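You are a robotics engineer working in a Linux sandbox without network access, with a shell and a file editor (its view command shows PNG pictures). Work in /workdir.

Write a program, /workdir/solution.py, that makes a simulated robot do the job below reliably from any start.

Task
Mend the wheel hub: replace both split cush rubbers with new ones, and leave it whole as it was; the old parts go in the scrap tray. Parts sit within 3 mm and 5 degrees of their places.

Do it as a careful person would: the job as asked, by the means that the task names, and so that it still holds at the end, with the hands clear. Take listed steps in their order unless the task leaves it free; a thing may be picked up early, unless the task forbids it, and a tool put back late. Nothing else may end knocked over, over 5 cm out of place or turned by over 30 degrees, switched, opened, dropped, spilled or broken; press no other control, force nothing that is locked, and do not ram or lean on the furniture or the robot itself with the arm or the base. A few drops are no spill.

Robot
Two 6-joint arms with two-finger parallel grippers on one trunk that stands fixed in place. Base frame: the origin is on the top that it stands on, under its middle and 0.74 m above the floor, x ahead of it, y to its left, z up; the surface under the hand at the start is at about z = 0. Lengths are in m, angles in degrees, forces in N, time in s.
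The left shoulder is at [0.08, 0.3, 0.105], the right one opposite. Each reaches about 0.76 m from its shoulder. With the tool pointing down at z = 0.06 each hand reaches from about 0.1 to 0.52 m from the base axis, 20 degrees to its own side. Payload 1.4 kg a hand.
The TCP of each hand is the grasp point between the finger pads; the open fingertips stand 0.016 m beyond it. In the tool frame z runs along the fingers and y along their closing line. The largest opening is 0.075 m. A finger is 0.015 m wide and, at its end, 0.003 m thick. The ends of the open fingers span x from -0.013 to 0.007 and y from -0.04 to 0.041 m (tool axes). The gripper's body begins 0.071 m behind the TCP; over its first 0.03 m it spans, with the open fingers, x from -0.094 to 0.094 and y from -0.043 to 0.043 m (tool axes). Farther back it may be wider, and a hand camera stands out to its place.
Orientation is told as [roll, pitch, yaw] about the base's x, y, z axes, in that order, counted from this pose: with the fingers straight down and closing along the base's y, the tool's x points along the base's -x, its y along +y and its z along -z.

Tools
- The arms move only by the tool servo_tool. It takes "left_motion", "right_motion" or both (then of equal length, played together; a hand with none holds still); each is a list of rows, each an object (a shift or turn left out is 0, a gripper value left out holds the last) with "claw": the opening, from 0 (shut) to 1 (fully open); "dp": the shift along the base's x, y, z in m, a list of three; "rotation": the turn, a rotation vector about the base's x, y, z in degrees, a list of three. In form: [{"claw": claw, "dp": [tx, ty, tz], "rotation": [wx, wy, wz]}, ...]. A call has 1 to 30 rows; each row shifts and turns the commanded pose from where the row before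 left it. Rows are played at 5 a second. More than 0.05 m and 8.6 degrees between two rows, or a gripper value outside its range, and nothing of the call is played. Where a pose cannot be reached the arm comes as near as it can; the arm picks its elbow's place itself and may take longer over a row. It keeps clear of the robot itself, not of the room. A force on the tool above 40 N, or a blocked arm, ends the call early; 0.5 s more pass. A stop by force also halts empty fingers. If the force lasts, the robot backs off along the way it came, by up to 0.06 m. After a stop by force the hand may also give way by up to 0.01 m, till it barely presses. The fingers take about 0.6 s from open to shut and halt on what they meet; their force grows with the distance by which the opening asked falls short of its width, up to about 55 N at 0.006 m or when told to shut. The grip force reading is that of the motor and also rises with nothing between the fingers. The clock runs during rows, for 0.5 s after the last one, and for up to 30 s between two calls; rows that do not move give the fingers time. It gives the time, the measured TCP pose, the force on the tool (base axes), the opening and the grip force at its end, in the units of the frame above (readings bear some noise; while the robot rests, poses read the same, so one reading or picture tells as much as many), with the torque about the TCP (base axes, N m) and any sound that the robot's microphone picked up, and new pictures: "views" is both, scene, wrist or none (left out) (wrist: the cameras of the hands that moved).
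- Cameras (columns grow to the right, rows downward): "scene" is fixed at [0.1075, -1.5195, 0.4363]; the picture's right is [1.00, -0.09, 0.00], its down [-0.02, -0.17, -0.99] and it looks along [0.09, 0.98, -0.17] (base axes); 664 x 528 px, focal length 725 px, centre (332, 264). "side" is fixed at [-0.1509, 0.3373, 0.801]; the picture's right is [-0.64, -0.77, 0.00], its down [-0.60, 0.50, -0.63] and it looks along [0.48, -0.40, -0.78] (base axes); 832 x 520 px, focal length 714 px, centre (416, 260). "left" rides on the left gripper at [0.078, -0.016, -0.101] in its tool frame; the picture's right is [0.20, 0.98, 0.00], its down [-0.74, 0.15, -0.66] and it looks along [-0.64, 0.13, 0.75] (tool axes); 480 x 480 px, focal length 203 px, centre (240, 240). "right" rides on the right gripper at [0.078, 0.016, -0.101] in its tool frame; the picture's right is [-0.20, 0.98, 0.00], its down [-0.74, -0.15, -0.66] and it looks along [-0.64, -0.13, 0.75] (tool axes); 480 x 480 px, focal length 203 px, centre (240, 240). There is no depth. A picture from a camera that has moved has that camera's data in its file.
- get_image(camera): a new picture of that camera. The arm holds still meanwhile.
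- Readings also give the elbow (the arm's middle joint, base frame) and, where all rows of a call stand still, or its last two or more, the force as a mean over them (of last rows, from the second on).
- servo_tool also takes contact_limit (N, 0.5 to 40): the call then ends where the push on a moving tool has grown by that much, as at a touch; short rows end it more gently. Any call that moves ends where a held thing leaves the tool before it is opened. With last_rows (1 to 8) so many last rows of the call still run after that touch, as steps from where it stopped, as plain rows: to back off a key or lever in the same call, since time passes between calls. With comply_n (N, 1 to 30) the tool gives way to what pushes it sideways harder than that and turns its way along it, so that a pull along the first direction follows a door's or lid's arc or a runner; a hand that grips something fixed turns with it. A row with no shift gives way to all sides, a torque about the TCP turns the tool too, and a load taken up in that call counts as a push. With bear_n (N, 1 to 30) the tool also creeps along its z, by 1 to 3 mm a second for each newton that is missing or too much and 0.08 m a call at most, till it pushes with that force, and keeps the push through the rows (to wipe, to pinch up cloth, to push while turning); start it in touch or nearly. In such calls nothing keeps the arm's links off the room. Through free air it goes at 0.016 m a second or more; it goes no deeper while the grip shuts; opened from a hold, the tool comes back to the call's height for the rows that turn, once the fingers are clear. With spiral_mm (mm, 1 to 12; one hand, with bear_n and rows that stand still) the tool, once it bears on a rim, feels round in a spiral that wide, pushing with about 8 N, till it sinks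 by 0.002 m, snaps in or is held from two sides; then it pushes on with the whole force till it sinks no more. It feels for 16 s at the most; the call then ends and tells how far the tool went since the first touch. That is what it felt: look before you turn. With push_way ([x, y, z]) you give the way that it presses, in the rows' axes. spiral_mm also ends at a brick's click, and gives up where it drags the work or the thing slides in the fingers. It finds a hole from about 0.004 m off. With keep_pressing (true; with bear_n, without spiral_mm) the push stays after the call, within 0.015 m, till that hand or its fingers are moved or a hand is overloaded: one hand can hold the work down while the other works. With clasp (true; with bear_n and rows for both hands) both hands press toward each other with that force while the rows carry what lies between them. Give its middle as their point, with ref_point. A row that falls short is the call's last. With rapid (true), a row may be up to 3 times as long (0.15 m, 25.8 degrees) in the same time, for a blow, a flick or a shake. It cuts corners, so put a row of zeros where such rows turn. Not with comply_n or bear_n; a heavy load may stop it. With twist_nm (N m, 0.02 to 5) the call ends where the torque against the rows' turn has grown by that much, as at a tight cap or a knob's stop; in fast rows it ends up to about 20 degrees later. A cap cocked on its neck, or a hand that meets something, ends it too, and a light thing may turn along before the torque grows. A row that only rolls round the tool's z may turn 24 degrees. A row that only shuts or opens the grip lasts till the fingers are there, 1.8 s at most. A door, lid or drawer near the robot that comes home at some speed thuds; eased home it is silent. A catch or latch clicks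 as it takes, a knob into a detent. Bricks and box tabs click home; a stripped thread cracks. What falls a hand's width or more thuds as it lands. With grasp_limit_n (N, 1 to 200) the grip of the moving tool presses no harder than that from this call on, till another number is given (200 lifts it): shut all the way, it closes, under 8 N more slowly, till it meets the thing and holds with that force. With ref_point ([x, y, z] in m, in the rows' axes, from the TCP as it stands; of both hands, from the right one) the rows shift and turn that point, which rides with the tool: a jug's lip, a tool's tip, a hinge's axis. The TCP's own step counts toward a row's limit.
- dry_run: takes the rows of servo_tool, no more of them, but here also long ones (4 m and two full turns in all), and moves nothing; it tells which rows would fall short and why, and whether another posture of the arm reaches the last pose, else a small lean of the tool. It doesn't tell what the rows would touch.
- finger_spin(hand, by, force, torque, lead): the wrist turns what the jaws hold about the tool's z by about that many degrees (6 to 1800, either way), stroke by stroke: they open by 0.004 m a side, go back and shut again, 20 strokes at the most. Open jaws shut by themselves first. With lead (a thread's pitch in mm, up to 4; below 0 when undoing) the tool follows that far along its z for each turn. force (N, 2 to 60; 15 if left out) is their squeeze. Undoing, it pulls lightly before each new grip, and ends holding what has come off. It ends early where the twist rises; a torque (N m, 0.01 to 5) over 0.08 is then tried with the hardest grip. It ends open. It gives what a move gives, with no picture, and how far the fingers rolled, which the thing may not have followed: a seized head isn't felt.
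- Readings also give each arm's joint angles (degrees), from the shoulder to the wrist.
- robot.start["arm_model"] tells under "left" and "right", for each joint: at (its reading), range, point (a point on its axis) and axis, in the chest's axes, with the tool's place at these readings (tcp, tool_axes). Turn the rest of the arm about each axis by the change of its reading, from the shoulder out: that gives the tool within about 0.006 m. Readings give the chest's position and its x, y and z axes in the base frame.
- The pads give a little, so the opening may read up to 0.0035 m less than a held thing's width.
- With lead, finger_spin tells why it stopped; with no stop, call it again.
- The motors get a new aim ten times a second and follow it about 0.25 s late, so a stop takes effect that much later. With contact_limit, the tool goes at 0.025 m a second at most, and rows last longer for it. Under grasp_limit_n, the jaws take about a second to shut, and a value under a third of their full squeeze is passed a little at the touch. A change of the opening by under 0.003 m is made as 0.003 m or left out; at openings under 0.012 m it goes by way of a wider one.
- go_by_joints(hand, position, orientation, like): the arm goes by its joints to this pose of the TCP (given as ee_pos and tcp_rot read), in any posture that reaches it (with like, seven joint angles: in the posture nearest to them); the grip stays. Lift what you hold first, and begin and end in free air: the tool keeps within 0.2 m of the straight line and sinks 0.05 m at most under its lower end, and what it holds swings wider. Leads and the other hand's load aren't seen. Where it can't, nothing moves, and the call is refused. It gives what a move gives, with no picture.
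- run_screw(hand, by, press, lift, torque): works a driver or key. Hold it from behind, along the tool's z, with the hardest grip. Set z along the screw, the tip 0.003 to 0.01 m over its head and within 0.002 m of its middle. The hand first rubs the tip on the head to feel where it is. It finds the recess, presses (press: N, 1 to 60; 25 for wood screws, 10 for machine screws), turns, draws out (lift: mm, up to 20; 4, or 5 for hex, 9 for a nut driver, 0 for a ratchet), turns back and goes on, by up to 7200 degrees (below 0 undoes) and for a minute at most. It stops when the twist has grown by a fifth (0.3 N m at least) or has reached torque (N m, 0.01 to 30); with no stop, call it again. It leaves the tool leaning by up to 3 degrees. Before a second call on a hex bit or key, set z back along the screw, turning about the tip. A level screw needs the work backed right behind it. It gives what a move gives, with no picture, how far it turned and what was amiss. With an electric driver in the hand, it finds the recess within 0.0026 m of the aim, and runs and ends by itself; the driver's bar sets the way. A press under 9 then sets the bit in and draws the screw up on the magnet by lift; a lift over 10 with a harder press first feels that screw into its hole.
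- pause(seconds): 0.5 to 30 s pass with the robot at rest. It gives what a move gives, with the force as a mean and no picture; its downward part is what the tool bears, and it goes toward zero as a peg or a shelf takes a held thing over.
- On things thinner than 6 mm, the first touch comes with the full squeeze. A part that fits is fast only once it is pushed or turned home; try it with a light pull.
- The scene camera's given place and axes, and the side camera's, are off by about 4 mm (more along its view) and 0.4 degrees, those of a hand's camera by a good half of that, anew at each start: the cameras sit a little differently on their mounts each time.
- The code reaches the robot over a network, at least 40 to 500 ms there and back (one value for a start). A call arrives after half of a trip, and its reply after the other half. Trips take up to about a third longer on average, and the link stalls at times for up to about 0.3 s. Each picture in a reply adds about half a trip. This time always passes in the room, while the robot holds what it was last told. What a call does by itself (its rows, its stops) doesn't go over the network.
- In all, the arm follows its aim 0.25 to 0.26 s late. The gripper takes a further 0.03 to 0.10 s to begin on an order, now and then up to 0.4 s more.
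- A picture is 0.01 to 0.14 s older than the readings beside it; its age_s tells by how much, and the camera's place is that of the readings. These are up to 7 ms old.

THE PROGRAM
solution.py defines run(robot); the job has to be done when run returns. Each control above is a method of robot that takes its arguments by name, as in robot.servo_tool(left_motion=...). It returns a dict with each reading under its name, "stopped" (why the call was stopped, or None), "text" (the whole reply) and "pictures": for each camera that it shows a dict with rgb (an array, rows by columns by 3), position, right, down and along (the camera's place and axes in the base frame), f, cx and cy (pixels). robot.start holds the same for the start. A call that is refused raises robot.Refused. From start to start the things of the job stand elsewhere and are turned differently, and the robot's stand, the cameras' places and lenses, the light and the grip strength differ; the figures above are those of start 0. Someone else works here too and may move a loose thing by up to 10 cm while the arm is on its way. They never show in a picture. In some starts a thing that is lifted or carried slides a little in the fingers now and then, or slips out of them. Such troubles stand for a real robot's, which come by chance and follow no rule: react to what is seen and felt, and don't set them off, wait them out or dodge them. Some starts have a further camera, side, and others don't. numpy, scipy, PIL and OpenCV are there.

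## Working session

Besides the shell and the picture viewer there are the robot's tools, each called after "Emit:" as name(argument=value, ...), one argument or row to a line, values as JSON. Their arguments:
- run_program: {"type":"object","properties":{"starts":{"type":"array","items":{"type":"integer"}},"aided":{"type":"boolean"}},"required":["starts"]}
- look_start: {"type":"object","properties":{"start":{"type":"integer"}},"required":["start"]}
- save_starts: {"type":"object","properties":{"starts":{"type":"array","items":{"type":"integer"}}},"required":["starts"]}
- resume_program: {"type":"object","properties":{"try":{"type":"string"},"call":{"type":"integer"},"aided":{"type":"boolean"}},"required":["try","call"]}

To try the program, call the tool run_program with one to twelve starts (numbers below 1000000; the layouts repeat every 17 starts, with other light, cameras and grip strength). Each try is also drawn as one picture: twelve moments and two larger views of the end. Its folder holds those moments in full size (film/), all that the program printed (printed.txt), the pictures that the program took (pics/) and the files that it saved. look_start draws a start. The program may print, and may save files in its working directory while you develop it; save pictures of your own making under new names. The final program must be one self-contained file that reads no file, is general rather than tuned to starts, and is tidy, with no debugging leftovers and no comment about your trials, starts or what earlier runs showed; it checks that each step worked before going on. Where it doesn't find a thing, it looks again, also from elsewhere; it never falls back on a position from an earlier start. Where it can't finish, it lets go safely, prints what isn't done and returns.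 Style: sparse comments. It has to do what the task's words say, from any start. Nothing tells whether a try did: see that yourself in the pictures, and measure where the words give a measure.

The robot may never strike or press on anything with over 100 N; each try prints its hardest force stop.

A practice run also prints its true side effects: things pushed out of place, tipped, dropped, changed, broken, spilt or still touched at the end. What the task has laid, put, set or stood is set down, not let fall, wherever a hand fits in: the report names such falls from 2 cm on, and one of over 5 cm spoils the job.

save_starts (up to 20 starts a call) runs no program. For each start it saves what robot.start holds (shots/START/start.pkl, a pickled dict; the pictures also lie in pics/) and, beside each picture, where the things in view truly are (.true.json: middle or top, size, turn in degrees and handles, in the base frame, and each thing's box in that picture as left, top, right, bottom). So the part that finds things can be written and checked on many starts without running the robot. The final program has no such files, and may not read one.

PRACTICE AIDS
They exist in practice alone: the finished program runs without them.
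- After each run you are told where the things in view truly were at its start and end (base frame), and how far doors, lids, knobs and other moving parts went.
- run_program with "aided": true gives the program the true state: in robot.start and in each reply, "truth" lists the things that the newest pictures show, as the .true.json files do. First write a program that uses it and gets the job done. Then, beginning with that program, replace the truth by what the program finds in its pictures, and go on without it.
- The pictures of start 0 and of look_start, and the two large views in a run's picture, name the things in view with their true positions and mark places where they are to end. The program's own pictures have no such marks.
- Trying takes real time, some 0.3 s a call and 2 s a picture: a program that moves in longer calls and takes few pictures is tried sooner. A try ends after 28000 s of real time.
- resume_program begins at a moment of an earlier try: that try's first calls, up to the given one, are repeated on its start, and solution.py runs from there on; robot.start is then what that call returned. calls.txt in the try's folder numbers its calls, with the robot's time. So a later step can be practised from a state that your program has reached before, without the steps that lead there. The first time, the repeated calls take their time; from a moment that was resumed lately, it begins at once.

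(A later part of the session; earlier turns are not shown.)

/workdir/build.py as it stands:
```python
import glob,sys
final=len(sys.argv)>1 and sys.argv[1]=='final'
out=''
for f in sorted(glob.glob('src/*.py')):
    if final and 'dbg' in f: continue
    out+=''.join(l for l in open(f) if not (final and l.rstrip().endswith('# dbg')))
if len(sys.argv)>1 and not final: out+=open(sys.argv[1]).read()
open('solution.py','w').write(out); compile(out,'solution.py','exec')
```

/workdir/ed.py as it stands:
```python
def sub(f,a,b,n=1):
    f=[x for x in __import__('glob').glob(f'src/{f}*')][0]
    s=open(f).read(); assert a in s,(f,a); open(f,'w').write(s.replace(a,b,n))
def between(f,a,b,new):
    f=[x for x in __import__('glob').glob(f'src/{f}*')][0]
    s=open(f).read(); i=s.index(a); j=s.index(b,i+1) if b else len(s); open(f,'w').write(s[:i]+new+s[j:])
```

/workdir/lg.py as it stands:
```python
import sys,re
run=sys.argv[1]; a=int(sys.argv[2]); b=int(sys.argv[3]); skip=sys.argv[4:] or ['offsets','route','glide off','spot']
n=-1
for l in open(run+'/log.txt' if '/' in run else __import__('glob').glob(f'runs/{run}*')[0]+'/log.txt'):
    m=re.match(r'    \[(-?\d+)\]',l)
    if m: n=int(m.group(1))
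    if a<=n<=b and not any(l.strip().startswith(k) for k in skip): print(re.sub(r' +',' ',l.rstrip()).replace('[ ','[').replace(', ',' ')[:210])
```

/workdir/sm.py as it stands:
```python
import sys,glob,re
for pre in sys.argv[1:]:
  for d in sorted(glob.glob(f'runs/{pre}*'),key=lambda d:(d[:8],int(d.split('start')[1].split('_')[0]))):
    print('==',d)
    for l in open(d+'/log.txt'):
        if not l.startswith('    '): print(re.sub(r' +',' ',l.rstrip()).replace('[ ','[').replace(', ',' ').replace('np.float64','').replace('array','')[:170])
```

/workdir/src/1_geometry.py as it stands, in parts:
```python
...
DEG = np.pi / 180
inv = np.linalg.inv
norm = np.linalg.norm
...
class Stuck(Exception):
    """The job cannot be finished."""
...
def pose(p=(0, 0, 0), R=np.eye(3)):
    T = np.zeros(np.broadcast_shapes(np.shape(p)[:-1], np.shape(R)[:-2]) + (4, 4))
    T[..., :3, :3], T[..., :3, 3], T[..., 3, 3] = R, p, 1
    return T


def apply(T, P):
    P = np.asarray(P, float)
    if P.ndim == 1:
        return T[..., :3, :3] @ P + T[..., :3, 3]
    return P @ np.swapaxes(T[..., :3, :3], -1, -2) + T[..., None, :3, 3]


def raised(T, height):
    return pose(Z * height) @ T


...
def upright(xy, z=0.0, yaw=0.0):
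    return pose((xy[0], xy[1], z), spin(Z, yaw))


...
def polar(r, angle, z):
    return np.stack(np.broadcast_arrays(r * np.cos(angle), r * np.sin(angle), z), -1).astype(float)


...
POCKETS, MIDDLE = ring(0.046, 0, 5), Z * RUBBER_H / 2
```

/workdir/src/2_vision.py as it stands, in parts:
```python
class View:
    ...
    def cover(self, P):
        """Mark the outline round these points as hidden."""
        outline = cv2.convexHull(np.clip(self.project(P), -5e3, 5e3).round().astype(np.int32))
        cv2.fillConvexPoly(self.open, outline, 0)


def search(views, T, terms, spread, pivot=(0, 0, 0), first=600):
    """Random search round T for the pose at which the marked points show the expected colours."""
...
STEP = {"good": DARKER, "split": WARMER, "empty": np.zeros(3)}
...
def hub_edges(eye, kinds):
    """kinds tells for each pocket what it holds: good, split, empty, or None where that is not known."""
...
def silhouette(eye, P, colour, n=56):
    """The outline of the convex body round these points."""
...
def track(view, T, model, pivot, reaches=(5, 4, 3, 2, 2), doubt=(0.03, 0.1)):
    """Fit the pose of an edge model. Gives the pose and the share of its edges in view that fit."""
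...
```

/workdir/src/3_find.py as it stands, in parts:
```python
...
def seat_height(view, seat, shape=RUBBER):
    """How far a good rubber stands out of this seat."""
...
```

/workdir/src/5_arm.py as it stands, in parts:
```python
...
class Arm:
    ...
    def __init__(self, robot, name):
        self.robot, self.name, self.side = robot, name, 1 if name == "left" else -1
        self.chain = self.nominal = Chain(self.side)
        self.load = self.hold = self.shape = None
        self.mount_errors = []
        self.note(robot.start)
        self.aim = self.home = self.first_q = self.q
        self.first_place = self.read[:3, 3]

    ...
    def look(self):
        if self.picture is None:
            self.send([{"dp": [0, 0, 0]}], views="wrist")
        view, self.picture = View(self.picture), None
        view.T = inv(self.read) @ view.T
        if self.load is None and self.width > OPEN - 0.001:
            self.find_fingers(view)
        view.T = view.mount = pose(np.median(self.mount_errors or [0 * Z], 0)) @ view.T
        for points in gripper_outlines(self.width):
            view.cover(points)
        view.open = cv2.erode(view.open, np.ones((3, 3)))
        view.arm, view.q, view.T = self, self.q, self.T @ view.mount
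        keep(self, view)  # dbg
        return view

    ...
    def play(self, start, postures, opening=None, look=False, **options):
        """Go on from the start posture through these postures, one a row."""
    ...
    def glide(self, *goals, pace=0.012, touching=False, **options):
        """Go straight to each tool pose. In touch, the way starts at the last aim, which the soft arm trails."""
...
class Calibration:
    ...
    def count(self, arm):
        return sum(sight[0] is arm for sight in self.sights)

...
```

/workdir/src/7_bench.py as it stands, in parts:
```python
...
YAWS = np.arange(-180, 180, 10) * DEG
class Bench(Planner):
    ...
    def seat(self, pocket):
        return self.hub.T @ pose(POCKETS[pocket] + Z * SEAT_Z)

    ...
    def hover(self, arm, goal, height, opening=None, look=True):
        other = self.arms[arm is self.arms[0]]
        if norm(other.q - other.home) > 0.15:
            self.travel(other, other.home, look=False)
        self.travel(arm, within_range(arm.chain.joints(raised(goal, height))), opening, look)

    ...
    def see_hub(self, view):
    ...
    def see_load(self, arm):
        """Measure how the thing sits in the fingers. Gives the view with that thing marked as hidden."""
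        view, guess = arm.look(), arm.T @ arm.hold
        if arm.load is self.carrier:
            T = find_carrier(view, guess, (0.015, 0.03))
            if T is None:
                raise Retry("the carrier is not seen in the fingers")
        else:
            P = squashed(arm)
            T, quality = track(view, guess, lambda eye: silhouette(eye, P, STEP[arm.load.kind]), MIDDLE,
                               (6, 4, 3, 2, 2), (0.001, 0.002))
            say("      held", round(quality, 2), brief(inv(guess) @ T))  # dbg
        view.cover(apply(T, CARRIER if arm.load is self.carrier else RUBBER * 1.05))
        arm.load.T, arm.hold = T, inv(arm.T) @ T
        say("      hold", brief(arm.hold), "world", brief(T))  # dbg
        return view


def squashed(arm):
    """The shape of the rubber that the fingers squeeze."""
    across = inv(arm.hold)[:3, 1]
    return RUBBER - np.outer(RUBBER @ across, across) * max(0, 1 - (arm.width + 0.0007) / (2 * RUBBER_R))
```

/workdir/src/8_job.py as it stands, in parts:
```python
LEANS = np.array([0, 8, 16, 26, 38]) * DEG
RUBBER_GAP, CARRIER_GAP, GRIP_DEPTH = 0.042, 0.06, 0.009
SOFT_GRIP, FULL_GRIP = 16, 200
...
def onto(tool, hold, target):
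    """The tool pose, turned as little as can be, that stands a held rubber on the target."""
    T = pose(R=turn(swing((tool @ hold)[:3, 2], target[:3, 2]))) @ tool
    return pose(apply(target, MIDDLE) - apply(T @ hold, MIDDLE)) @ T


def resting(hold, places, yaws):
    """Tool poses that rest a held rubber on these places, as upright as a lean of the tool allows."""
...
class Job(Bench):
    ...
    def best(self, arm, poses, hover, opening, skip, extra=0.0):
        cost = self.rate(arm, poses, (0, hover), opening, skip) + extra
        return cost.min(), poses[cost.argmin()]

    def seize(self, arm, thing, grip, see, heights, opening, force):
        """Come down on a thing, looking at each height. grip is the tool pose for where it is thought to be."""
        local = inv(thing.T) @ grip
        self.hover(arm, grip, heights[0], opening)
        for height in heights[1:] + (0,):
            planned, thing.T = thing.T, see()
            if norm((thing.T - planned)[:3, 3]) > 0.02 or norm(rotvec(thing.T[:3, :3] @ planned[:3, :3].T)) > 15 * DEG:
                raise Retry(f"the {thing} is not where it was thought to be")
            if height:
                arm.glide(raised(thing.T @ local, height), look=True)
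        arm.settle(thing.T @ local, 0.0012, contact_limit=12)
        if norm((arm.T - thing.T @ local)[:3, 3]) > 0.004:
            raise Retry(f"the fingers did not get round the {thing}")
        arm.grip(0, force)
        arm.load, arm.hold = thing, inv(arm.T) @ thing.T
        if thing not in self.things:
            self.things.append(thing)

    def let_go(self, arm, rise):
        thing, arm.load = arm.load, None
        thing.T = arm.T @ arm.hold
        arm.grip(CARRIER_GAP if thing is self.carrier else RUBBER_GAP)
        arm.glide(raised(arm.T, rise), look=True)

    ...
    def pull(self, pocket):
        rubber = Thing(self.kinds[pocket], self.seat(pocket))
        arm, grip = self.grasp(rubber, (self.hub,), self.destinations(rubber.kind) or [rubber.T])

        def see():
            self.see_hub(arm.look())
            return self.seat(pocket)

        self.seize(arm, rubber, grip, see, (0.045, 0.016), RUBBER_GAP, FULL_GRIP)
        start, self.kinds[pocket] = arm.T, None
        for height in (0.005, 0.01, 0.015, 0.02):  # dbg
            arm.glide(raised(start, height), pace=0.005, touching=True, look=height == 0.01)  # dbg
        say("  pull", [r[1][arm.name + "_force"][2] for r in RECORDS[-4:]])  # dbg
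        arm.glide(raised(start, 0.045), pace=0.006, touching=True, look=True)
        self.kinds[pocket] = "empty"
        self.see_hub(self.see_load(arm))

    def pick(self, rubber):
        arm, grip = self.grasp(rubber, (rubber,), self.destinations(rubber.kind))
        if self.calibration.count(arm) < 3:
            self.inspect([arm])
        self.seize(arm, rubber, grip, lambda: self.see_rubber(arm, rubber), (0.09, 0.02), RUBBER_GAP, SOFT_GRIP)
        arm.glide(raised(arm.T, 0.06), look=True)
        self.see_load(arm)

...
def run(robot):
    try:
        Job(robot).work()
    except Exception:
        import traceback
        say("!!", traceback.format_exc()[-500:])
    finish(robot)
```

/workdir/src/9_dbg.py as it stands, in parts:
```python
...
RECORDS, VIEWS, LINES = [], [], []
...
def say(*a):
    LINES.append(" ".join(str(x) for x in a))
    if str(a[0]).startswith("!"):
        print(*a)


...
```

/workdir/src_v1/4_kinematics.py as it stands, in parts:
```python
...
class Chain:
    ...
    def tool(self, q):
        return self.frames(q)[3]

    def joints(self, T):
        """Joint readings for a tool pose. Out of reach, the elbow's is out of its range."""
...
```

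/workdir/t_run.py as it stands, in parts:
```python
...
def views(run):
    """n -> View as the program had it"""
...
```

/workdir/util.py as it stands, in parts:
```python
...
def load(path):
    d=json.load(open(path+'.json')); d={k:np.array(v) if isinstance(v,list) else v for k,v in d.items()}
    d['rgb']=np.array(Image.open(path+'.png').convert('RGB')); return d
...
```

Emit:
run_program(
  starts=[6,7,8,9,10,11],
  aided=true,
)

```text
start 6: the program ran to its end; ended at 313 s after 148 calls; force stops 0; side effects: sprocket carrier is still touched; picture: runs/014_start6/film.png
truly, at the start (base frame, m): cush rubber middle [0.341, -0.165, 0.014], turned 27.0 degrees; cush rubber middle [0.286, 0.109, 0.014], turned 170.0 degrees; sprocket carrier middle [0.31, -0.05, 0.082], turned -90.0 degrees; axle spacer middle [0.31, -0.05, 0.112], turned -90.0 degrees; scrap tray top [0.239, 0.27, 0.004], turned -27.0 degrees; cork friction plate middle [0.415, -0.45, 0.016], turned -12.0 degrees; scrap tray middle [0.239, 0.27, 0.015], turned -27.0 degrees; cork friction plate middle [0.255, -0.45, 0.016], turned -64.0 degrees; wheel hub leaflet middle [0.556, -0.108, 0.133], turned -81.0 degrees; ribbed board middle [0.415, -0.53, 0.007], turned -90.0 degrees; wheel hub middle [0.31, -0.05, 0.033], turned -90.0 degrees; ribbed board middle [0.255, -0.53, 0.007], turned -90.0 degrees; cork friction plate middle [0.415, -0.61, 0.016], turned -38.0 degrees; cork friction plate middle [0.255, -0.61, 0.016], turned -90.0 degrees
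truly, at the end (base frame, m): cush rubber middle [0.356, -0.05, 0.062], turned -90.0 degrees; cush rubber middle [0.273, -0.077, 0.064], turned -164.0 degrees; cush rubber middle [0.273, -0.023, 0.062], turned -90.0 degrees; cush rubber middle [0.325, -0.006, 0.062], turned 19.0 degrees; cush rubber middle [0.324, -0.094, 0.062], turned -90.0 degrees; sprocket carrier middle [0.156, 0.089, 0.065], turned -58.0 degrees; axle spacer middle [0.156, 0.089, 0.095], turned -58.0 degrees; split cush rubber middle [0.213, 0.284, 0.018], turned -118.0 degrees; split cush rubber middle [0.264, 0.257, 0.018], turned -80.0 degrees; scrap tray top [0.239, 0.27, 0.004], turned -27.0 degrees; scrap tray middle [0.239, 0.27, 0.015], turned -27.0 degrees; wheel hub middle [0.31, -0.05, 0.033], turned -90.0 degrees; wheel hub leaflet middle [0.556, -0.108, 0.133], turned -81.0 degrees
! 139 the pins do not go into the rubbers
! 140 the carrier is not seen in the fingers
! 141 the carrier is not seen in the fingers
! 142 the carrier is not seen in the fingers
! 143 the carrier is not seen in the fingers
! 144 the carrier is not seen in the fingers
! 145 the carrier is not seen in the fingers
! 146 the carrier is not seen in the fingers
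! 147 the carrier is not seen in the fingers
!! arm)
    ~~~~~~~~~~~~~^^^^^
  File "solution.py", line 1095, in see_load
    raise Retry("the carrier is not seen in the fingers")
<run_path>.Retry: the carrier is not seen in the fingers

During handling of the above exception, another exception occurred:

Traceback (most recent call last):
  File "solution.py", line 1490, in run
    Job(robot).work()
    ~~~~~~~~~~~~~~~^^
  File "solution.py", line 1481, in work
    raise Stuck(trouble)
<run_path>.Stuck: the carrier is not seen in the fingers

start 7: the program ran to its end; ended at 245 s after 123 calls; force stops 0; side effects: none; picture: runs/014_start7/film.png
truly, at the start (base frame, m): cush rubber middle [0.356, -0.05, 0.062], turned -90.0 degrees; cush rubber middle [0.151, 0.147, 0.014], turned -69.0 degrees; cush rubber middle [0.198, 0.237, 0.014], turned 41.0 degrees; cush rubber middle [0.324, -0.094, 0.062], turned -90.0 degrees; sprocket carrier middle [0.31, -0.05, 0.082], turned -90.0 degrees; axle spacer middle [0.31, -0.05, 0.112], turned -90.0 degrees; split cush rubber middle [0.273, -0.077, 0.062], turned -90.0 degrees; scrap tray top [0.36, 0.17, 0.004], turned -90.0 degrees; scrap tray middle [0.36, 0.17, 0.015], turned -90.0 degrees; cork friction plate middle [0.415, -0.45, 0.016], turned -12.0 degrees; wheel hub leaflet middle [0.563, -0.132, 0.133], turned -92.0 degrees; cork friction plate middle [0.255, -0.45, 0.016], turned -64.0 degrees; ribbed board middle [0.415, -0.53, 0.007], turned -90.0 degrees; wheel hub middle [0.31, -0.05, 0.033], turned -90.0 degrees; ribbed board middle [0.255, -0.53, 0.007], turned -90.0 degrees; cork friction plate middle [0.415, -0.61, 0.016], turned -38.0 degrees
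truly, at the end (base frame, m): cush rubber middle [0.356, -0.05, 0.062], turned -90.0 degrees; cush rubber middle [0.273, -0.077, 0.062], turned -128.0 degrees; cush rubber middle [0.273, -0.023, 0.062], turned -90.0 degrees; cush rubber middle [0.325, -0.006, 0.062], turned -33.0 degrees; cush rubber middle [0.324, -0.094, 0.062], turned -90.0 degrees; sprocket carrier middle [0.31, -0.05, 0.082], turned -90.0 degrees; axle spacer middle [0.31, -0.051, 0.112], turned -90.0 degrees; split cush rubber middle [0.363, 0.196, 0.018], turned -90.0 degrees; split cush rubber middle [0.364, 0.141, 0.018], turned -91.0 degrees; scrap tray top [0.36, 0.17, 0.004], turned -90.0 degrees; cork friction plate middle [0.255, -0.45, 0.016], turned -64.0 degrees; ribbed board middle [0.255, -0.53, 0.007], turned -90.0 degrees; scrap tray middle [0.36, 0.17, 0.015], turned -90.0 degrees; cork friction plate middle [0.255, -0.61, 0.016], turned -90.0 degrees; cork friction plate middle [0.415, -0.45, 0.016], turned -12.0 degrees; ribbed board middle [0.415, -0.53, 0.007], turned -90.0 degrees
! 52 the good rubber is not where it was thought to be
! 98 the fingers do not hold the carrier

start 8: the program ran to its end; ended at 376 s after 177 calls; force stops 3, the hardest at 44 N; side effects: none; picture: runs/014_start8/film.png
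truly, at the start (base frame, m): cush rubber middle [0.007, 0.42, 0.014], turned -30.0 degrees; cush rubber middle [0.33, 0.322, 0.014], turned 177.0 degrees; cush rubber middle [0.274, 0.156, 0.062], turned -90.0 degrees; sprocket carrier middle [0.26, 0.2, 0.082], turned -90.0 degrees; axle spacer middle [0.26, 0.2, 0.112], turned -90.0 degrees; split cush rubber middle [0.223, 0.173, 0.062], turned -90.0 degrees; scrap tray top [0.21, 0.519, 0.004], turned -22.0 degrees; ribbed board middle [0.365, -0.28, 0.007], turned -90.0 degrees; cork friction plate middle [0.365, -0.36, 0.016], turned -38.0 degrees; wheel hub leaflet middle [0.541, 0.231, 0.133], turned -91.0 degrees; cork friction plate middle [0.365, -0.2, 0.016], turned -12.0 degrees; wheel hub middle [0.26, 0.2, 0.033], turned -90.0 degrees; ribbed board middle [0.205, -0.28, 0.007], turned -90.0 degrees; cork friction plate middle [0.205, -0.36, 0.016], turned -90.0 degrees; parts board middle [0.38, -0.55, 0.011], turned -90.0 degrees; clutch leaflet middle [0.555, -0.55, 0.133], turned -90.0 degrees
truly, at the end (base frame, m): cush rubber middle [0.278, 0.24, 0.064], turned 145.0 degrees; cush rubber middle [0.279, 0.153, 0.062], turned -89.0 degrees; sprocket carrier middle [0.265, 0.196, 0.084], turned -89.0 degrees; axle spacer middle [0.266, 0.195, 0.113], turned -89.0 degrees; split cush rubber middle [0.237, 0.508, 0.018], turned -90.0 degrees; split cush rubber middle [0.171, 0.535, 0.018], turned -72.0 degrees; scrap tray top [0.21, 0.519, 0.004], turned -22.0 degrees; cork friction plate middle [0.205, -0.36, 0.016], turned -90.0 degrees; scrap tray middle [0.21, 0.519, 0.015], turned -22.0 degrees; ribbed board middle [0.205, -0.28, 0.007], turned -90.0 degrees; cork friction plate middle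 [0.365, -0.36, 0.016], turned -38.0 degrees; wheel hub middle [0.265, 0.196, 0.033], turned -89.0 degrees; ribbed board middle [0.365, -0.28, 0.007], turned -90.0 degrees; parts board middle [0.38, -0.55, 0.011], turned -90.0 degrees; cork friction plate middle [0.205, -0.2, 0.016], turned -64.0 degrees; cork friction plate middle [0.365, -0.2, 0.016], turned -12.0 degrees
! 146 the carrier does not sit home

start 9: the program ran to its end; ended at 243 s after 101 calls; force stops 0; side effects: none; picture: runs/014_start9/film.png
truly, at the start (base frame, m): cush rubber middle [0.001, 0.108, 0.014], turned 12.0 degrees; cush rubber middle [0.223, 0.027, 0.062], turned -90.0 degrees; cush rubber middle [0.135, 0.04, 0.014], turned -89.0 degrees; cush rubber middle [0.274, -0.044, 0.062], turned -90.0 degrees; sprocket carrier middle [0.26, 0.0, 0.082], turned -90.0 degrees; axle spacer middle [0.26, 0.0, 0.112], turned -90.0 degrees; split cush rubber middle [0.223, -0.027, 0.062], turned -90.0 degrees; scrap tray top [0.31, 0.22, 0.004], turned -90.0 degrees; cork friction plate middle [0.365, -0.4, 0.016], turned -12.0 degrees; scrap tray middle [0.31, 0.22, 0.015], turned -90.0 degrees; ribbed board middle [0.365, -0.48, 0.007], turned -90.0 degrees; cork friction plate middle [0.205, -0.4, 0.016], turned -64.0 degrees; cork friction plate middle [0.365, -0.56, 0.016], turned -38.0 degrees; ribbed board middle [0.205, -0.48, 0.007], turned -90.0 degrees; wheel hub leaflet middle [0.525, 0.023, 0.133], turned -94.0 degrees; wheel hub middle [0.26, 0.0, 0.033], turned -90.0 degrees
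truly, at the end (base frame, m): cush rubber middle [0.307, -0.001, 0.062], turned -91.0 degrees; cush rubber middle [0.276, 0.043, 0.062], turned -108.0 degrees; cush rubber middle [0.225, 0.028, 0.062], turned -91.0 degrees; cush rubber middle [0.223, -0.026, 0.063], turned 159.0 degrees; cush rubber middle [0.275, -0.044, 0.062], turned -91.0 degrees; sprocket carrier middle [0.261, 0.0, 0.083], turned -91.0 degrees; axle spacer middle [0.262, 0.0, 0.113], turned -91.0 degrees; split cush rubber middle [0.311, 0.195, 0.018], turned -69.0 degrees; split cush rubber middle [0.311, 0.248, 0.018], turned -61.0 degrees; scrap tray top [0.31, 0.22, 0.004], turned -90.0 degrees; cork friction plate middle [0.205, -0.4, 0.016], turned -64.0 degrees; ribbed board middle [0.205, -0.48, 0.007], turned -90.0 degrees; scrap tray middle [0.31, 0.22, 0.015], turned -90.0 degrees; cork friction plate middle [0.365, -0.4, 0.016], turned -12.0 degrees; cork friction plate middle [0.205, -0.56, 0.016], turned -90.0 degrees; ribbed board middle [0.365, -0.48, 0.007], turned -90.0 degrees

start 10: the program ran to its end; ended at 242 s after 96 calls; force stops 0; side effects: none; picture: runs/014_start10/film.png
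truly, at the start (base frame, m): cush rubber middle [0.279, 0.274, 0.014], turned 99.0 degrees; cush rubber middle [0.143, 0.152, 0.014], turned -23.0 degrees; cush rubber middle [0.324, 0.106, 0.062], turned -90.0 degrees; sprocket carrier middle [0.31, 0.15, 0.082], turned -90.0 degrees; axle spacer middle [0.31, 0.15, 0.112], turned -90.0 degrees; split cush rubber middle [0.273, 0.123, 0.062], turned -90.0 degrees; scrap tray top [0.204, 0.481, 0.004], turned -55.0 degrees; cork friction plate middle [0.415, -0.25, 0.016], turned -12.0 degrees; ribbed board middle [0.415, -0.33, 0.007], turned -90.0 degrees; cork friction plate middle [0.415, -0.41, 0.016], turned -38.0 degrees; wheel hub leaflet middle [0.56, 0.226, 0.133], turned -83.0 degrees; cork friction plate middle [0.255, -0.25, 0.016], turned -64.0 degrees; ribbed board middle [0.255, -0.33, 0.007], turned -90.0 degrees; wheel hub middle [0.31, 0.15, 0.033], turned -90.0 degrees; cork friction plate middle [0.255, -0.41, 0.016], turned -90.0 degrees; scrap tray middle [0.204, 0.481, 0.015], turned -55.0 degrees
truly, at the end (base frame, m): cush rubber middle [0.33, 0.192, 0.062], turned 49.0 degrees; cush rubber middle [0.28, 0.121, 0.062], turned 77.0 degrees; cush rubber middle [0.332, 0.105, 0.062], turned -89.0 degrees; sprocket carrier middle [0.317, 0.149, 0.082], turned -89.0 degrees; axle spacer middle [0.317, 0.149, 0.112], turned -89.0 degrees; scrap tray top [0.204, 0.481, 0.004], turned -55.0 degrees; cork friction plate middle [0.255, -0.41, 0.016], turned -90.0 degrees; scrap tray middle [0.204, 0.481, 0.015], turned -55.0 degrees; ribbed board middle [0.255, -0.33, 0.007], turned -90.0 degrees; cork friction plate middle [0.255, -0.25, 0.016], turned -64.0 degrees; cork friction plate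 middle [0.415, -0.41, 0.016], turned -38.0 degrees; ribbed board middle [0.415, -0.33, 0.007], turned -90.0 degrees; cork friction plate middle [0.415, -0.25, 0.016], turned -12.0 degrees; wheel hub middle [0.317, 0.148, 0.033], turned -89.0 degrees; parts board middle [0.43, -0.6, 0.011], turned -90.0 degrees; wheel hub leaflet middle [0.56, 0.226, 0.133], turned -83.0 degrees
! 29 the tray is not where it was thought to be

start 11: the program ran to its end; ended at 454 s after 204 calls; force stops 0; side effects: none; picture: runs/014_start11/film.png
truly, at the start (base frame, m): cush rubber middle [0.351, 0.111, 0.014], turned -105.0 degrees; cush rubber middle [0.137, 0.039, 0.014], turned 30.0 degrees; cush rubber middle [0.324, -0.094, 0.062], turned -90.0 degrees; sprocket carrier middle [0.31, -0.05, 0.082], turned -90.0 degrees; axle spacer middle [0.31, -0.05, 0.112], turned -90.0 degrees; split cush rubber middle [0.273, -0.077, 0.062], turned -90.0 degrees; scrap tray top [0.245, 0.25, 0.004], turned 115.0 degrees; cork friction plate middle [0.415, -0.45, 0.016], turned -12.0 degrees; scrap tray middle [0.245, 0.25, 0.015], turned 115.0 degrees; cork friction plate middle [0.255, -0.45, 0.016], turned -64.0 degrees; wheel hub leaflet middle [0.55, -0.113, 0.133], turned -80.0 degrees; ribbed board middle [0.415, -0.53, 0.007], turned -90.0 degrees; wheel hub middle [0.31, -0.05, 0.033], turned -90.0 degrees; ribbed board middle [0.255, -0.53, 0.007], turned -90.0 degrees; cork friction plate middle [0.415, -0.61, 0.016], turned -38.0 degrees; cork friction plate middle [0.255, -0.61, 0.016], turned -90.0 degrees
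truly, at the end (base frame, m): cush rubber middle [0.356, -0.05, 0.062], turned -90.0 degrees; cush rubber middle [0.325, -0.007, 0.065], turned -129.0 degrees; cush rubber middle [0.273, -0.023, 0.062], turned -90.0 degrees; cush rubber middle [0.273, -0.077, 0.062], turned 51.0 degrees; cush rubber middle [0.324, -0.094, 0.062], turned -90.0 degrees; sprocket carrier middle [0.31, -0.051, 0.083], turned -90.0 degrees; axle spacer middle [0.309, -0.052, 0.113], turned -90.0 degrees; split cush rubber middle [0.258, 0.225, 0.018], turned -81.0 degrees; split cush rubber middle [0.228, 0.287, 0.018], turned -90.0 degrees; scrap tray top [0.245, 0.25, 0.004], turned 115.0 degrees; cork friction plate middle [0.255, -0.45, 0.016], turned -64.0 degrees; scrap tray middle [0.245, 0.25, 0.015], turned 115.0 degrees; ribbed board middle [0.255, -0.53, 0.007], turned -90.0 degrees; cork friction plate middle [0.255, -0.61, 0.016], turned -90.0 degrees; cork friction plate middle [0.415, -0.45, 0.016], turned -12.0 degrees; ribbed board middle [0.415, -0.53, 0.007], turned -90.0 degrees
! 114 the pins do not go into the rubbers
! 134 the pins do not go into the rubbers
! 156 the pins do not go into the rubbers
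! 178 the pins do not go into the rubbers
```

```bash
cd /workdir && python3 sm.py 014_start7 014_start8 | grep -v "in tray\|wall\|grasp\|park\|lift"; python3 lg.py 014_start7 94 103 offsets route "glide off" hub "hold " seat\ \[ share | cut -c1-200
```

```text
== runs/014_start7
 take carrier right [1.95 1.37] [43. 20. 83. 70. 90. 7.]
 pockets ['good' 'split' 'good' 'split' 'good'] [None None None None None]
 pull [-10.9 -11.6 -12.2 0.7]
 pull [-0.6 -8.9 -3.7 -4.9]
! 52 the good rubber is not where it was thought to be
 insert 3 0.27 0
 entry [0. 0.] 13.9 7.2 [-0.1 -0.1 2.3]
 pushed 0.008 0.2 [-4.4 -3. -1.9]
 seat error -0.3
 insert 1 0.02 8
 entry [0. 0.] 12.1 9.7 [-1.3 0.3 5.7]
 pushed 0.008 -0.2 [-2.3 2.4 0.7]
 seat error 0.0
 pockets ['good' 'good' 'good' 'good' 'good'] ['good' 'good' 'good' 'good' 'good']
 seat errors [(0.1) (0.2) (0.7) (1.9) (0.1)]
 take carrier right [2.81 0.64] [14. -15. 133. 57. 93. 32.]
 note 97 stopped in row 8 (right hand): the held thing left the tool; the commanded pose is now the measured one None
 note 98 stopped in row 8 (right hand): the held thing left the tool; the commanded pose is now the measured one None
! 98 the fingers do not hold the carrier
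 pockets ['good' 'good' 'good' 'good' 'good'] ['good' 'good' 'good' 'good' 'good']
 seat errors [(0.0) (0.1) (0.2) (-0.3) (0.1)]
 take carrier right [2.81 0.6] [10. -18. 135. 57. 93. 30.]
 mount [0. 0.] [13.8 14. 13.5 13. 13.2] [0.5 1. -5. ]
 pushed 0.004 [0.5 0.8 1.1 1. 0.6] [-2.6 -1.9 -3. ]
 pushed 0.007 [0.7 0.9 1. 1. 0.8] [-4.4 -2.4 -4.7]
 carrier [-0.2 0.9 91. ] rot [0. 0.3 -0.1]
== runs/014_start8
 take carrier left [0.64 3.39] [32. -8. 113. 66. 91. -5.]
 pockets ['good' 'split' 'good' 'split' 'good'] [None None None None None]
 pull [-10.1 -12.0 -14.0 -12.8]
 pull [-9.0 -12.3 -12.8 -13.0]
 insert 1 0.0 0
 entry [0. 0.] 10.4 10.5 [2.9 -1.3 10. ]
 entry [0.0022 0. ] 9.6 9.6 [2.2 -1.3 10.2]
 entry [-0.0022 0. ] 13.0 8.9 [0.3 0.2 0.8]
 pushed 0.008 4.0 [-1.9 1.2 5.5]
 pushed 0.011 3.8 [-2.4 0.7 7. ]
 pushed 0.014 3.8 [-2.8 0.2 5.5]
 seat error 5.3
 note 88 stopped in row 7 (left hand): the arm was blocked; the commanded pose is now the measured one None
 note 89 stopped in row 3 (left hand): the arm was blocked; the commanded pose is now the measured one None
 note 90 stopped in row 2 (left hand): the arm was blocked; the commanded pose is now the measured one None
 insert 3 0.0 0
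 entry [0. 0.] 10.8 10.7 [0.4 -1. 9.6]
 entry [0.0022 0. ] 9.1 9.3 [-0.2 -1.2 9.8]
 entry [-0.0022 0. ] 12.1 8.7 [2. -1.1 5.9]
 pushed 0.008 7.3 [-0.2 -1.6 16.9]
 note 110 stopped in row 5 (left hand): the force on the tool passed its limit at 40 N (the readings are from after the stop); the commanded pose is now the measured one 
 note 111 stopped in row 5 (left hand): the force on the tool passed its limit at 40 N (the readings are from after the stop); the commanded pose is now the measured one 
 pushed 0.011 7.1 [0.1 -0.2 17.8]
 note 113 stopped in row 5 (left hand): the force on the tool passed its limit at 44 N (the readings are from after the stop); the commanded pose is now the measured one 
 note 114 stopped in row 5 (left hand): the force on the tool passed its limit at 44 N (the readings are from after the stop); the commanded pose is now the measured one 
 pushed 0.014 6.9 [1.2 0.4 14.1]
 seat error 9.8
 pockets ['good' 'good' 'good' 'good' 'good'] ['good' 'good' 'good' 'good' 'good']
 seat errors [(-0.2) inf (0.1) inf (-0.1)]
 take carrier left [0.0 2.83] [68. 23. 90. 58. 91. -1.]
 mount [0. 0.] [13.4 19. 22.9 19.7 13.8] [1.3 -0.7 27.5]
 mount [0.0022 0. ] [16.6 20.7 23.5 21.2 16.9] [-0.7 -1.4 22.5]
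 mount [-0.0022 0. ] [17.4 16.7 16.3 16.8 17.5] [-0.8 1.6 15.3]
 note 141 stopped in row 6 (left hand): the force on the tool passed its limit at 40 N (the readings are from after the stop); the commanded pose is now the measured one 
 note 142 stopped in row 6 (left hand): the force on the tool passed its limit at 40 N (the readings are from after the stop); the commanded pose is now the measured one 
 pushed 0.004 [15.6 11.5 8.7 11.1 15.4] [-0.6 -0.7 8. ]
 pushed 0.007 [-0.2 1.7 2.9 1.6 -0.3] [-2.8 1.5 17.2]
 carrier [1.9 -1.1 92.6] rot [1.1 1.3 0.6]
! 146 the carrier does not sit home
 take carrier left [0.63 3.37] [33. -4. 110. 68. 91. -4.]
 pockets ['good' 'good' 'good' 'good' 'good'] ['good' 'good' 'good' 'good' 'good']
 seat errors [(-0.2) (1.5) (0.1) (2.6) (0.1)]
 take carrier left [0.0 2.83] [70. 22. 92. 58. 91. -1.]
 mount [0. 0.] [13.5 13.4 13.2 13.2 13.3] [1. -0.6 -6. ]
 pushed 0.004 [0.4 1.7 2.7 2. 0.5] [0.6 -0.1 7.1]
 pushed 0.007 [0.3 1.6 2.7 2. 0.5] [-1.5 1.3 6.6]
 carrier [0.6 0.1 92.1] rot [0.7 1.1 0. ]
 [94] t 188.3 right [0.2319 -0.2427 0.0535] [-0.3 -6.1 -18.7] F [0.4 -0.1 0.1] w 0.0598 0.2
 [95] t 189.3 right [0.2313 -0.2442 0.0535] [-0.5 -5.8 -18.4] F [-0.8 0.6 0.4] w 0.0598 0.1
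 [96] t 190.4 right [0.2312 -0.2445 0.0534] [-0.6 -5.8 -18.3] F [0.0 1.2 -0.5] w 0.0476 52.0
 [97] t 192.8 right [0.2318 -0.2437 0.0884] [-0.5 -5.8 -18.1] F [1.7 0.3 -1.0] w 0.0163 0.0 stopped in row 8 (right hand): the held thing left the tool; the commanded pose is now the measured one
 note 97 stopped in row 8 (right hand): the held thing left the tool; the commanded pose is now the measured one None
 TRUTH sprocke [0.228 -0.256 0.026] -146.0 0; axle sp [0.227 -0.257 0.056] -146.0 0
 [98] t 194.3 right [0.2319 -0.2437 0.0883] [-0.6 -5.8 -18.2] F [0.3 -0.5 -0.4] w 0.0 35.1 stopped in row 8 (right hand): the held thing left the tool; the commanded pose is now the measured one
 note 98 stopped in row 8 (right hand): the held thing left the tool; the commanded pose is now the measured one None
! 98 the fingers do not hold the carrier
 [99] t 195.7 right [0.2319 -0.2438 0.0882] [-0.6 -5.8 -18.2] F [0.1 0.2 0.0] w 0.0595 0.0
 [100] t 197.4 right [0.2319 -0.2432 0.1384] [-0.5 -5.9 -18.0] F [-0.3 -0.1 -1.1] w 0.0595 0.0
 [101] t 199.6 right [0.2227 -0.4143 0.2099] [0.1 -24.9 -35.3] F [1.4 0.3 0.8] w 0.0595 0.0
 [102] t 202.3 left [0.2222 0.1533 0.2206] [-2.1 -25.0 -40.9] F [0.3 0.1 1.7] w 0.0751 0.0
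 [103] t 205.0 left [0.2595 0.2831 0.2102] [-0.3 -25.2 -4.9] F [1.0 0.4 2.0] w 0.0751 0.2
```

```bash
cd /workdir && cat > t_held.py <<'EOF'
import sys,glob,pickle,numpy as np, solution as S, t_run
from multiprocessing import Pool
S.say=lambda *a:None
def cases(run):
    out=[]; hubs=[]
    V=t_run.views(run)
    for n,v in V.items():
        tr=v.truth or []
        hub=[t for t in tr if t['name']=='wheel hub']
        if not hub or not .024<v.width<.03: continue
        held=[t for t in tr if t['name']=='cush rubber' and S.norm(t['centre']-v.tool[:3,3])<.04 and t['centre'][2]>.079]
        if not held: continue
        H=S.upright(hub[0]['centre'],0,(hub[0]['yaw']+90)*S.DEG)
        if S.norm((H-v.tool)[:2,3])>.07: continue
        kinds=[]
        for c in S.POCKETS:
            p=S.apply(H,c+S.Z*.062); k='empty'
            for t in tr:
                if 'cush' in t['name'] and S.norm((t['centre']-p)[:2])<.02 and t['centre'][2]<.15:
                    k=('split' if 'split' in t['name'] else 'good') if abs(t['centre'][2]-.062)<.003 else None
            kinds.append(k)
        T,_=S.search([v],H,S.HUB_DISC,(.008,.008,0,0,0,0),S.Z*S.FACE_Z)
        T,q=S.track(v,T,lambda e:S.hub_edges(e,kinds),S.Z*S.FACE_Z,(9,7,5,4,3,2,2),(0.01,0.03))
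        if q<.8 or held[0]['tilt']>1: continue
        R=T@S.inv(H)@S.pose(np.array(held[0]['centre'])-S.MIDDLE)
        out.append((run,n,v,R,T))
    return out
def one(run):
    rows=[]
    for run,n,v,R,T in cases(run):
        class A: pass
        a=A(); a.hold=S.inv(v.tool)@R; a.width=v.width
        P=S.squashed(a); r=[]
        for doubt in ((.02,.02,.02,1e-4,1e-4,1e-4),(.02,.02,1e-5,1e-4,1e-4,1e-4)):
            F,q=S.track(v,R,lambda eye:S.silhouette(eye,P,S.DARKER),S.MIDDLE,(5,4,3,2,2),doubt)
            r+=list(v.tool[:3,:3].T@(F-R)[:3,3]*1000)+[q]
        rows.append((run[5:],n,r,S.apply(a.hold,S.MIDDLE)*1000,v.width))
    return rows
if __name__=='__main__':
    runs=[r for p in sys.argv[1:] for r in sorted(glob.glob(f'runs/{p}*'))]
    res=Pool(2).map(one,runs)
    for rows in res:
        if rows: print(rows[0][0],len(rows),np.mean([r[2] for r in rows],0).round(2),np.mean([r[3] for r in rows],0).round(1),rows[0][4])
    A=np.array([r[2] for rows in res for r in rows]); print(A.mean(0).round(2),A.std(0).round(2))
EOF
python3 t_held.py 012 013 014
```

```text
012_start0 4 [-1.31  0.5   1.8   0.79 -0.29  0.57  0.04  0.77] [ 0.  -0.4 18.7] 0.0278
012_start1 4 [-0.36  0.17  0.13  0.93 -0.27  0.15  0.    0.92] [-0.6  0.1 21.3] 0.0276
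013_start2 4 [ 0.17 -0.29 -0.26  0.82  0.01 -0.33 -0.02  0.82] [-0.1  0.1 21.9] 0.0266
013_start3 4 [-0.57  0.2   0.15  0.8  -0.51  0.24  0.    0.8 ] [ 0.3  0.4 21.6] 0.0273
013_start5 4 [-0.9  -0.1   1.38  0.88 -0.11  0.13  0.02  0.9 ] [ 1.7 -0.4 20.7] 0.0278
014_start10 4 [-0.49 -0.41  0.82  0.85  0.   -0.44  0.    0.86] [-0.2  1.2 20.8] 0.0278
014_start11 4 [-1.08 -0.06  0.74  0.88 -0.7  -0.06  0.04  0.87] [ 1.3  0.2 21.2] 0.0273
014_start6 4 [-0.92 -0.11  1.    0.77 -0.43 -0.03  0.    0.73] [ 2.5  0.2 20.3] 0.0275
014_start7 4 [-0.69 -0.05  0.34  0.83 -0.56  0.04  0.04  0.8 ] [ 1.6 -0.1 21.3] 0.0272
014_start8 4 [-2.    0.55  1.53  0.81 -1.05  0.47 -0.    0.82] [ 0.6 -0.1 19.7] 0.0273
014_start9 4 [-0.66  0.13  0.91  0.86 -0.07  0.11  0.    0.86] [-0.7 -0.3 20.1] 0.0276
[-0.8   0.05  0.78  0.84 -0.36  0.08  0.01  0.83] [0.69 0.42 0.78 0.1  0.49 0.41 0.03 0.11]
```

```bash
cd /workdir && for r in 013_start2 013_start5 014_start6 014_start9 014_start11; do echo $r; awk '/^  insert/{on=1} /seat error /{print; on=0} on&&/TRUTH|entry|pushed/' runs/$r/log.txt | sed 's/      TRUTH//; s/cush ru //g; s/, / /g; s/^ *//' | cut -c1-60 | tr '\n' '|' | sed 's/\[0\.[0-9]* -\?0\.[0-9]* /[/g; s/  */ /g' | fold -w 4000; echo; done
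```

```text
013_start2
[0.114] -147.0 0|[0.088] -147.0 0|[0.078] -147.0 0|[0.079] -147.0 0|[0.074] -147.0 0|[0.071] -146.0 6|entry [0. 0.] 11.3 10.6 [1.3 1.2 7.1]|[0.07] -146.0 6|[0.063] -146.0 6|pushed 0.008 2.5 [-3.4 -3.2 2.8]|[0.063] -146.0 5|pushed 0.011 2.3 [-0.1 0.6 3.7]|[0.063] -146.0 4|pushed 0.014 1.3 [-3.2 -4. 0.3]|[0.063] -146.0 3|[0.063] -146.0 3|seat error 1.6|[0.11] 178.0 1|[0.089] 178.0 0|[0.079] 178.0 0|[0.08] 178.0 0|[0.079] 178.0 0|[0.073] 178.0 0|[0.071] 178.0 0|entry [0. 0.] 11.3 9.2 [2. 2.9 7.8]|[0.071] 178.0 1|[0.065] 178.0 1|pushed 0.008 2.9 [-1.7 -2.7 2.4]|[0.062] 178.0 0|pushed 0.011 0.8 [-2.6 -3. -1.3]|pushed 0.014 0.7 [-2.8 -2.4 -2.1]|seat error 0.7|
013_start5
[0.112] -143.0 0|[0.09] -143.0 1|[0.081] -143.0 1|[0.074] -143.0 1|[0.071] -143.0 7|entry [0. 0.] 11.3 9.5 [1.7 0.5 5.1]|[0.063] -143.0 6|pushed 0.008 2.5 [-2.5 -3.5 -2.6]|pushed 0.011 2.6 [-1.3 -2.5 -0.5]|pushed 0.014 2.3 [-2.2 -2.5 0. ]|seat error 2.0|[0.114] -179.0 0|[0.086] -179.0 0|[0.082] -179.0 1|[0.08] -179.0 1|[0.074] -179.0 1|[0.072] 180.0 5|entry [0. 0.] 11.4 9.8 [5.2]|[0.064] 180.0 5|pushed 0.008 2.3 [-2. -3.6 -1.6]|[0.063] 180.0 4|pushed 0.011 1.5 [-2.7 -3.4 -1.7]|pushed 0.014 1.4 [-2.9 -3.6 -2.7]|seat error 1.6|
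014_start6
[0.114] 19.0 0|[0.088] 19.0 0|[0.082] 19.0 0|[0.08] 19.0 0|[0.081] 19.0 1|[0.072] 19.0 1|[0.07] 19.0 1|entry [0. 0.] 10.6 7.4 [ 0.5 -2.3 4.9]|[0.062] 19.0 1|pushed 0.008 -1.0 [-2.3 2.6 -0.1]|[0.062] 19.0 1|seat error 0.1|[0.155] -174.0 3|[0.115] -173.0 1|[0.09] -173.0 1|[0.081] -173.0 1|[0.075] -173.0 1|[0.072] -172.0 5|entry [0. 0.] 11.4 inf [1.5 2. 4.8]|[0.087] -172.0 6|[0.083] -172.0 6|[0.082] -172.0 5|[0.075] -172.0 6|[0.074] -170.0 14|entry [ ] 9.0 9.8 [1.7 4. 7.7]|[0.089] -170.0 14|[0.085] -170.0 14|[0.084] -170.0 14|[0.074] -170.0 14|[0.072] -169.0 18|entry [-0.0022 0. ] inf 10.5 [-1.2 -2.2 2.7]|[0.071] -169.0 18|[0.067] -168.0 27|pushed 0.008 6.2 [-2.6 -0.7 8. ]|pushed 0.011 5.2 [-3.3 -2.7 2.2]|[0.067] -168.0 27|pushed 0.014 5.2 [-2. -3.2 3.7]|[0.068] -165.0 20|[0.069] -165.0 19|seat error 10.3|
014_start9
[0.114] 159.0 1|[0.088] 159.0 1|[0.079] 159.0 1|[0.074] 159.0 1|[0.07] 159.0 0|entry [0. 0.] 11.2 7.4 [3.2 1.5 5. ]|[0.07] 159.0 1|[0.063] 159.0 0|pushed 0.008 0.4 [-1. -3.7 0.7]|[0.063] 159.0 0|seat error 1.2|[0.17] 167.0 5|[0.113] -109.0 1|[0.091] -109.0 0|[0.082] -108.0 1|[0.074] -109.0 0|[0.07] -109.0 0|entry [0. 0.] 10.4 7.2 [-0.4 0. 4.7]|[0.062] -108.0 0|pushed 0.008 -1.4 [-3. 4. -1.1]|seat error -0.8|
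014_start11
[0.113] 50.0 0|[0.09] 50.0 1|[0.08] 50.0 1|[0.081] 50.0 1|[0.074] 50.0 1|[0.071] 50.0 2|entry [0. 0.] 11.4 9.0 [-0.3 3.3 3.8]|[0.071] 50.0 2|[0.062] 51.0 1|pushed 0.008 0.5 [-3.2 -3.2 -2.3]|[0.062] 51.0 1|seat error 0.7|[0.117] -136.0 0|[0.087] -136.0 1|[0.078] -136.0 0|[0.08] -136.0 0|[0.075] -136.0 2|[0.071] -134.0 16|entry [0. 0.] inf 9.5 [ 3.2 -2.8 3.3]|[0.066] -132.0 22|pushed 0.008 4.3 [-1.8 3.6 -1. ]|[0.066] -132.0 21|pushed 0.011 4.1 [-2.8 4.7 0.5]|[0.066] -132.0 19|pushed 0.014 4.0 [-3.6 3.5 -2.4]|[0.067] -129.0 12|[0.067] -129.0 11|seat error 7.1|
```

```bash
cd /workdir && python3 - <<'EOF'
from ed import *
between('7','            P = squashed(arm)\n','        view.cover(','''            P = squashed(arm)
            T, quality = track(view, arm.T @ arm.grasped, lambda eye: silhouette(eye, P, STEP[arm.load.kind]), MIDDLE,
                               (6, 4, 3, 2, 2), (0.002, 0.002, 0.0008, 0.002, 0.002, 0.002))
            say("      held", round(quality, 2), (apply(inv(arm.T) @ T, MIDDLE) * 1000).round(1), (apply(arm.grasped, MIDDLE) * 1000).round(1))  # dbg
''')
sub('8','''        arm.load, arm.hold = thing, inv(arm.T) @ thing.T
''','''        arm.load = thing
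        arm.hold = arm.grasped = inv(arm.T) @ thing.T
''')
sub('5','self.load = self.hold = self.shape = None','self.load = self.hold = self.grasped = None')
sub('8','RUBBER_GAP, SOFT_GRIP)','RUBBER_GAP, FULL_GRIP)')
sub('8','0.042, 0.06, 0.009','0.042, 0.06, 0.0105')
EOF
cat > e_ins.py <<'EOF'


def tr(arm):
    for name, r in RECORDS[::-1][:1]:
        for t in r.get("truth") or []:
            if t["name"] == "cush rubber" and norm(np.array(t["centre"]) - arm.load.middle) < 0.02:
                return f"z {t['centre'][2] * 1000 - 62:.0f} tilt {t['tilt']}"


def insert(self, arm):
    pockets = [pocket for pocket in range(5) if self.kinds[pocket] == "empty"]
    options = [(*self.best(arm, resting(arm.hold, self.seat(pocket)[None, :3, 3], YAWS), 0.045, RUBBER_GAP,
                           (self.hub, arm.load)), pocket) for pocket in pockets]
    cost, goal, pocket = min(options, key=lambda option: option[0])

    def offset(tag):
        self.see_hub(self.see_load(arm))
        e = arm.load.middle - apply(self.seat(pocket), MIDDLE)
        say("  ", tag, len(RECORDS) - 2, (np.r_[arm.T[:3, :2].T @ (e * (1, 1, 0)), e[2]] * 1000).round(1), tr(arm), arm.force[2])
        return e

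    def shift(*steps, **options):
        here = arm.chain.tool(arm.aim)
        arm.glide(*(pose(step) @ here for step in steps), touching=True, look=True, **options)

    def line_up(want, e):
        for _ in range(4):
            d = want - e
            shift(d + 0.006 * Z, d, pace=0.004)
            self.kinds[pocket] = "empty"
            e = offset("up")
            if norm((want - e)[:2]) < 0.0006:
                break
        return e

    def circle(radius, depth):
        here = arm.chain.tool(arm.aim)
        way = np.vstack([polar(radius * np.minimum(1, np.minimum(np.arange(15), 14 - np.arange(15)) / 2.0), np.arange(15) * 36 * DEG, -depth)])
        arm.play(arm.aim, arm.chain.joints(pose(way) @ here), look=True)

    self.hover(arm, goal, 0.045)
    offset("hover")
    arm.glide(raised(onto(arm.T, arm.hold, self.seat(pocket)), 0.024), look=True)
    e = offset("24")
    first = self.kinds.count("empty") == 2
    for dx, dy in ([(2.2, 0), (-2.2, 0), (3.2, 0)] if first else [(0, 2.5), (0, -4), (-3.2, 0)]) + [(0, 0)]:
        say("  == want", dx, dy)
        want = arm.T[:3, :2] @ (dx, dy) * (0.001, 0.001, 0) + 0.0175 * Z
        e = line_up(want, e)
        self.kinds[pocket] = None
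        shift(Z * (0.011 - e[2]), pace=0.003)
        e = offset("down")
        if dx or dy:
            circle(0.0025, 0)
            e = offset("circle")
            shift(0.013 * Z, pace=0.005)
            e = offset("lift")
    for _ in range(6):
        shift(-Z * min(0.008, e[2] + 0.002), pace=0.004)
        e = offset("push")
        if e[2] < 0.0005 or arm.force[2] > 28:
            break
    shift(Z * max(0, (arm.T - arm.chain.tool(arm.aim))[2, 3]), pace=0.004)
    offset("ease")
    self.things.remove(arm.load)
    self.kinds[pocket] = "good"
    self.let_go(arm, 0.03)
    view = arm.look()
    self.see_hub(view)
    say("  seat error", round(1000 * seat_height(view, self.seat(pocket)), 1))
    if not first:
        raise Stuck("end")


Job.insert = insert
EOF
sed -i 's/say("!!", traceback.format_exc()\[-500:\])/say("!!", traceback.format_exc()[-230:])/' src/8_job.py; python3 build.py e_ins.py
```

```text
(no output)
```

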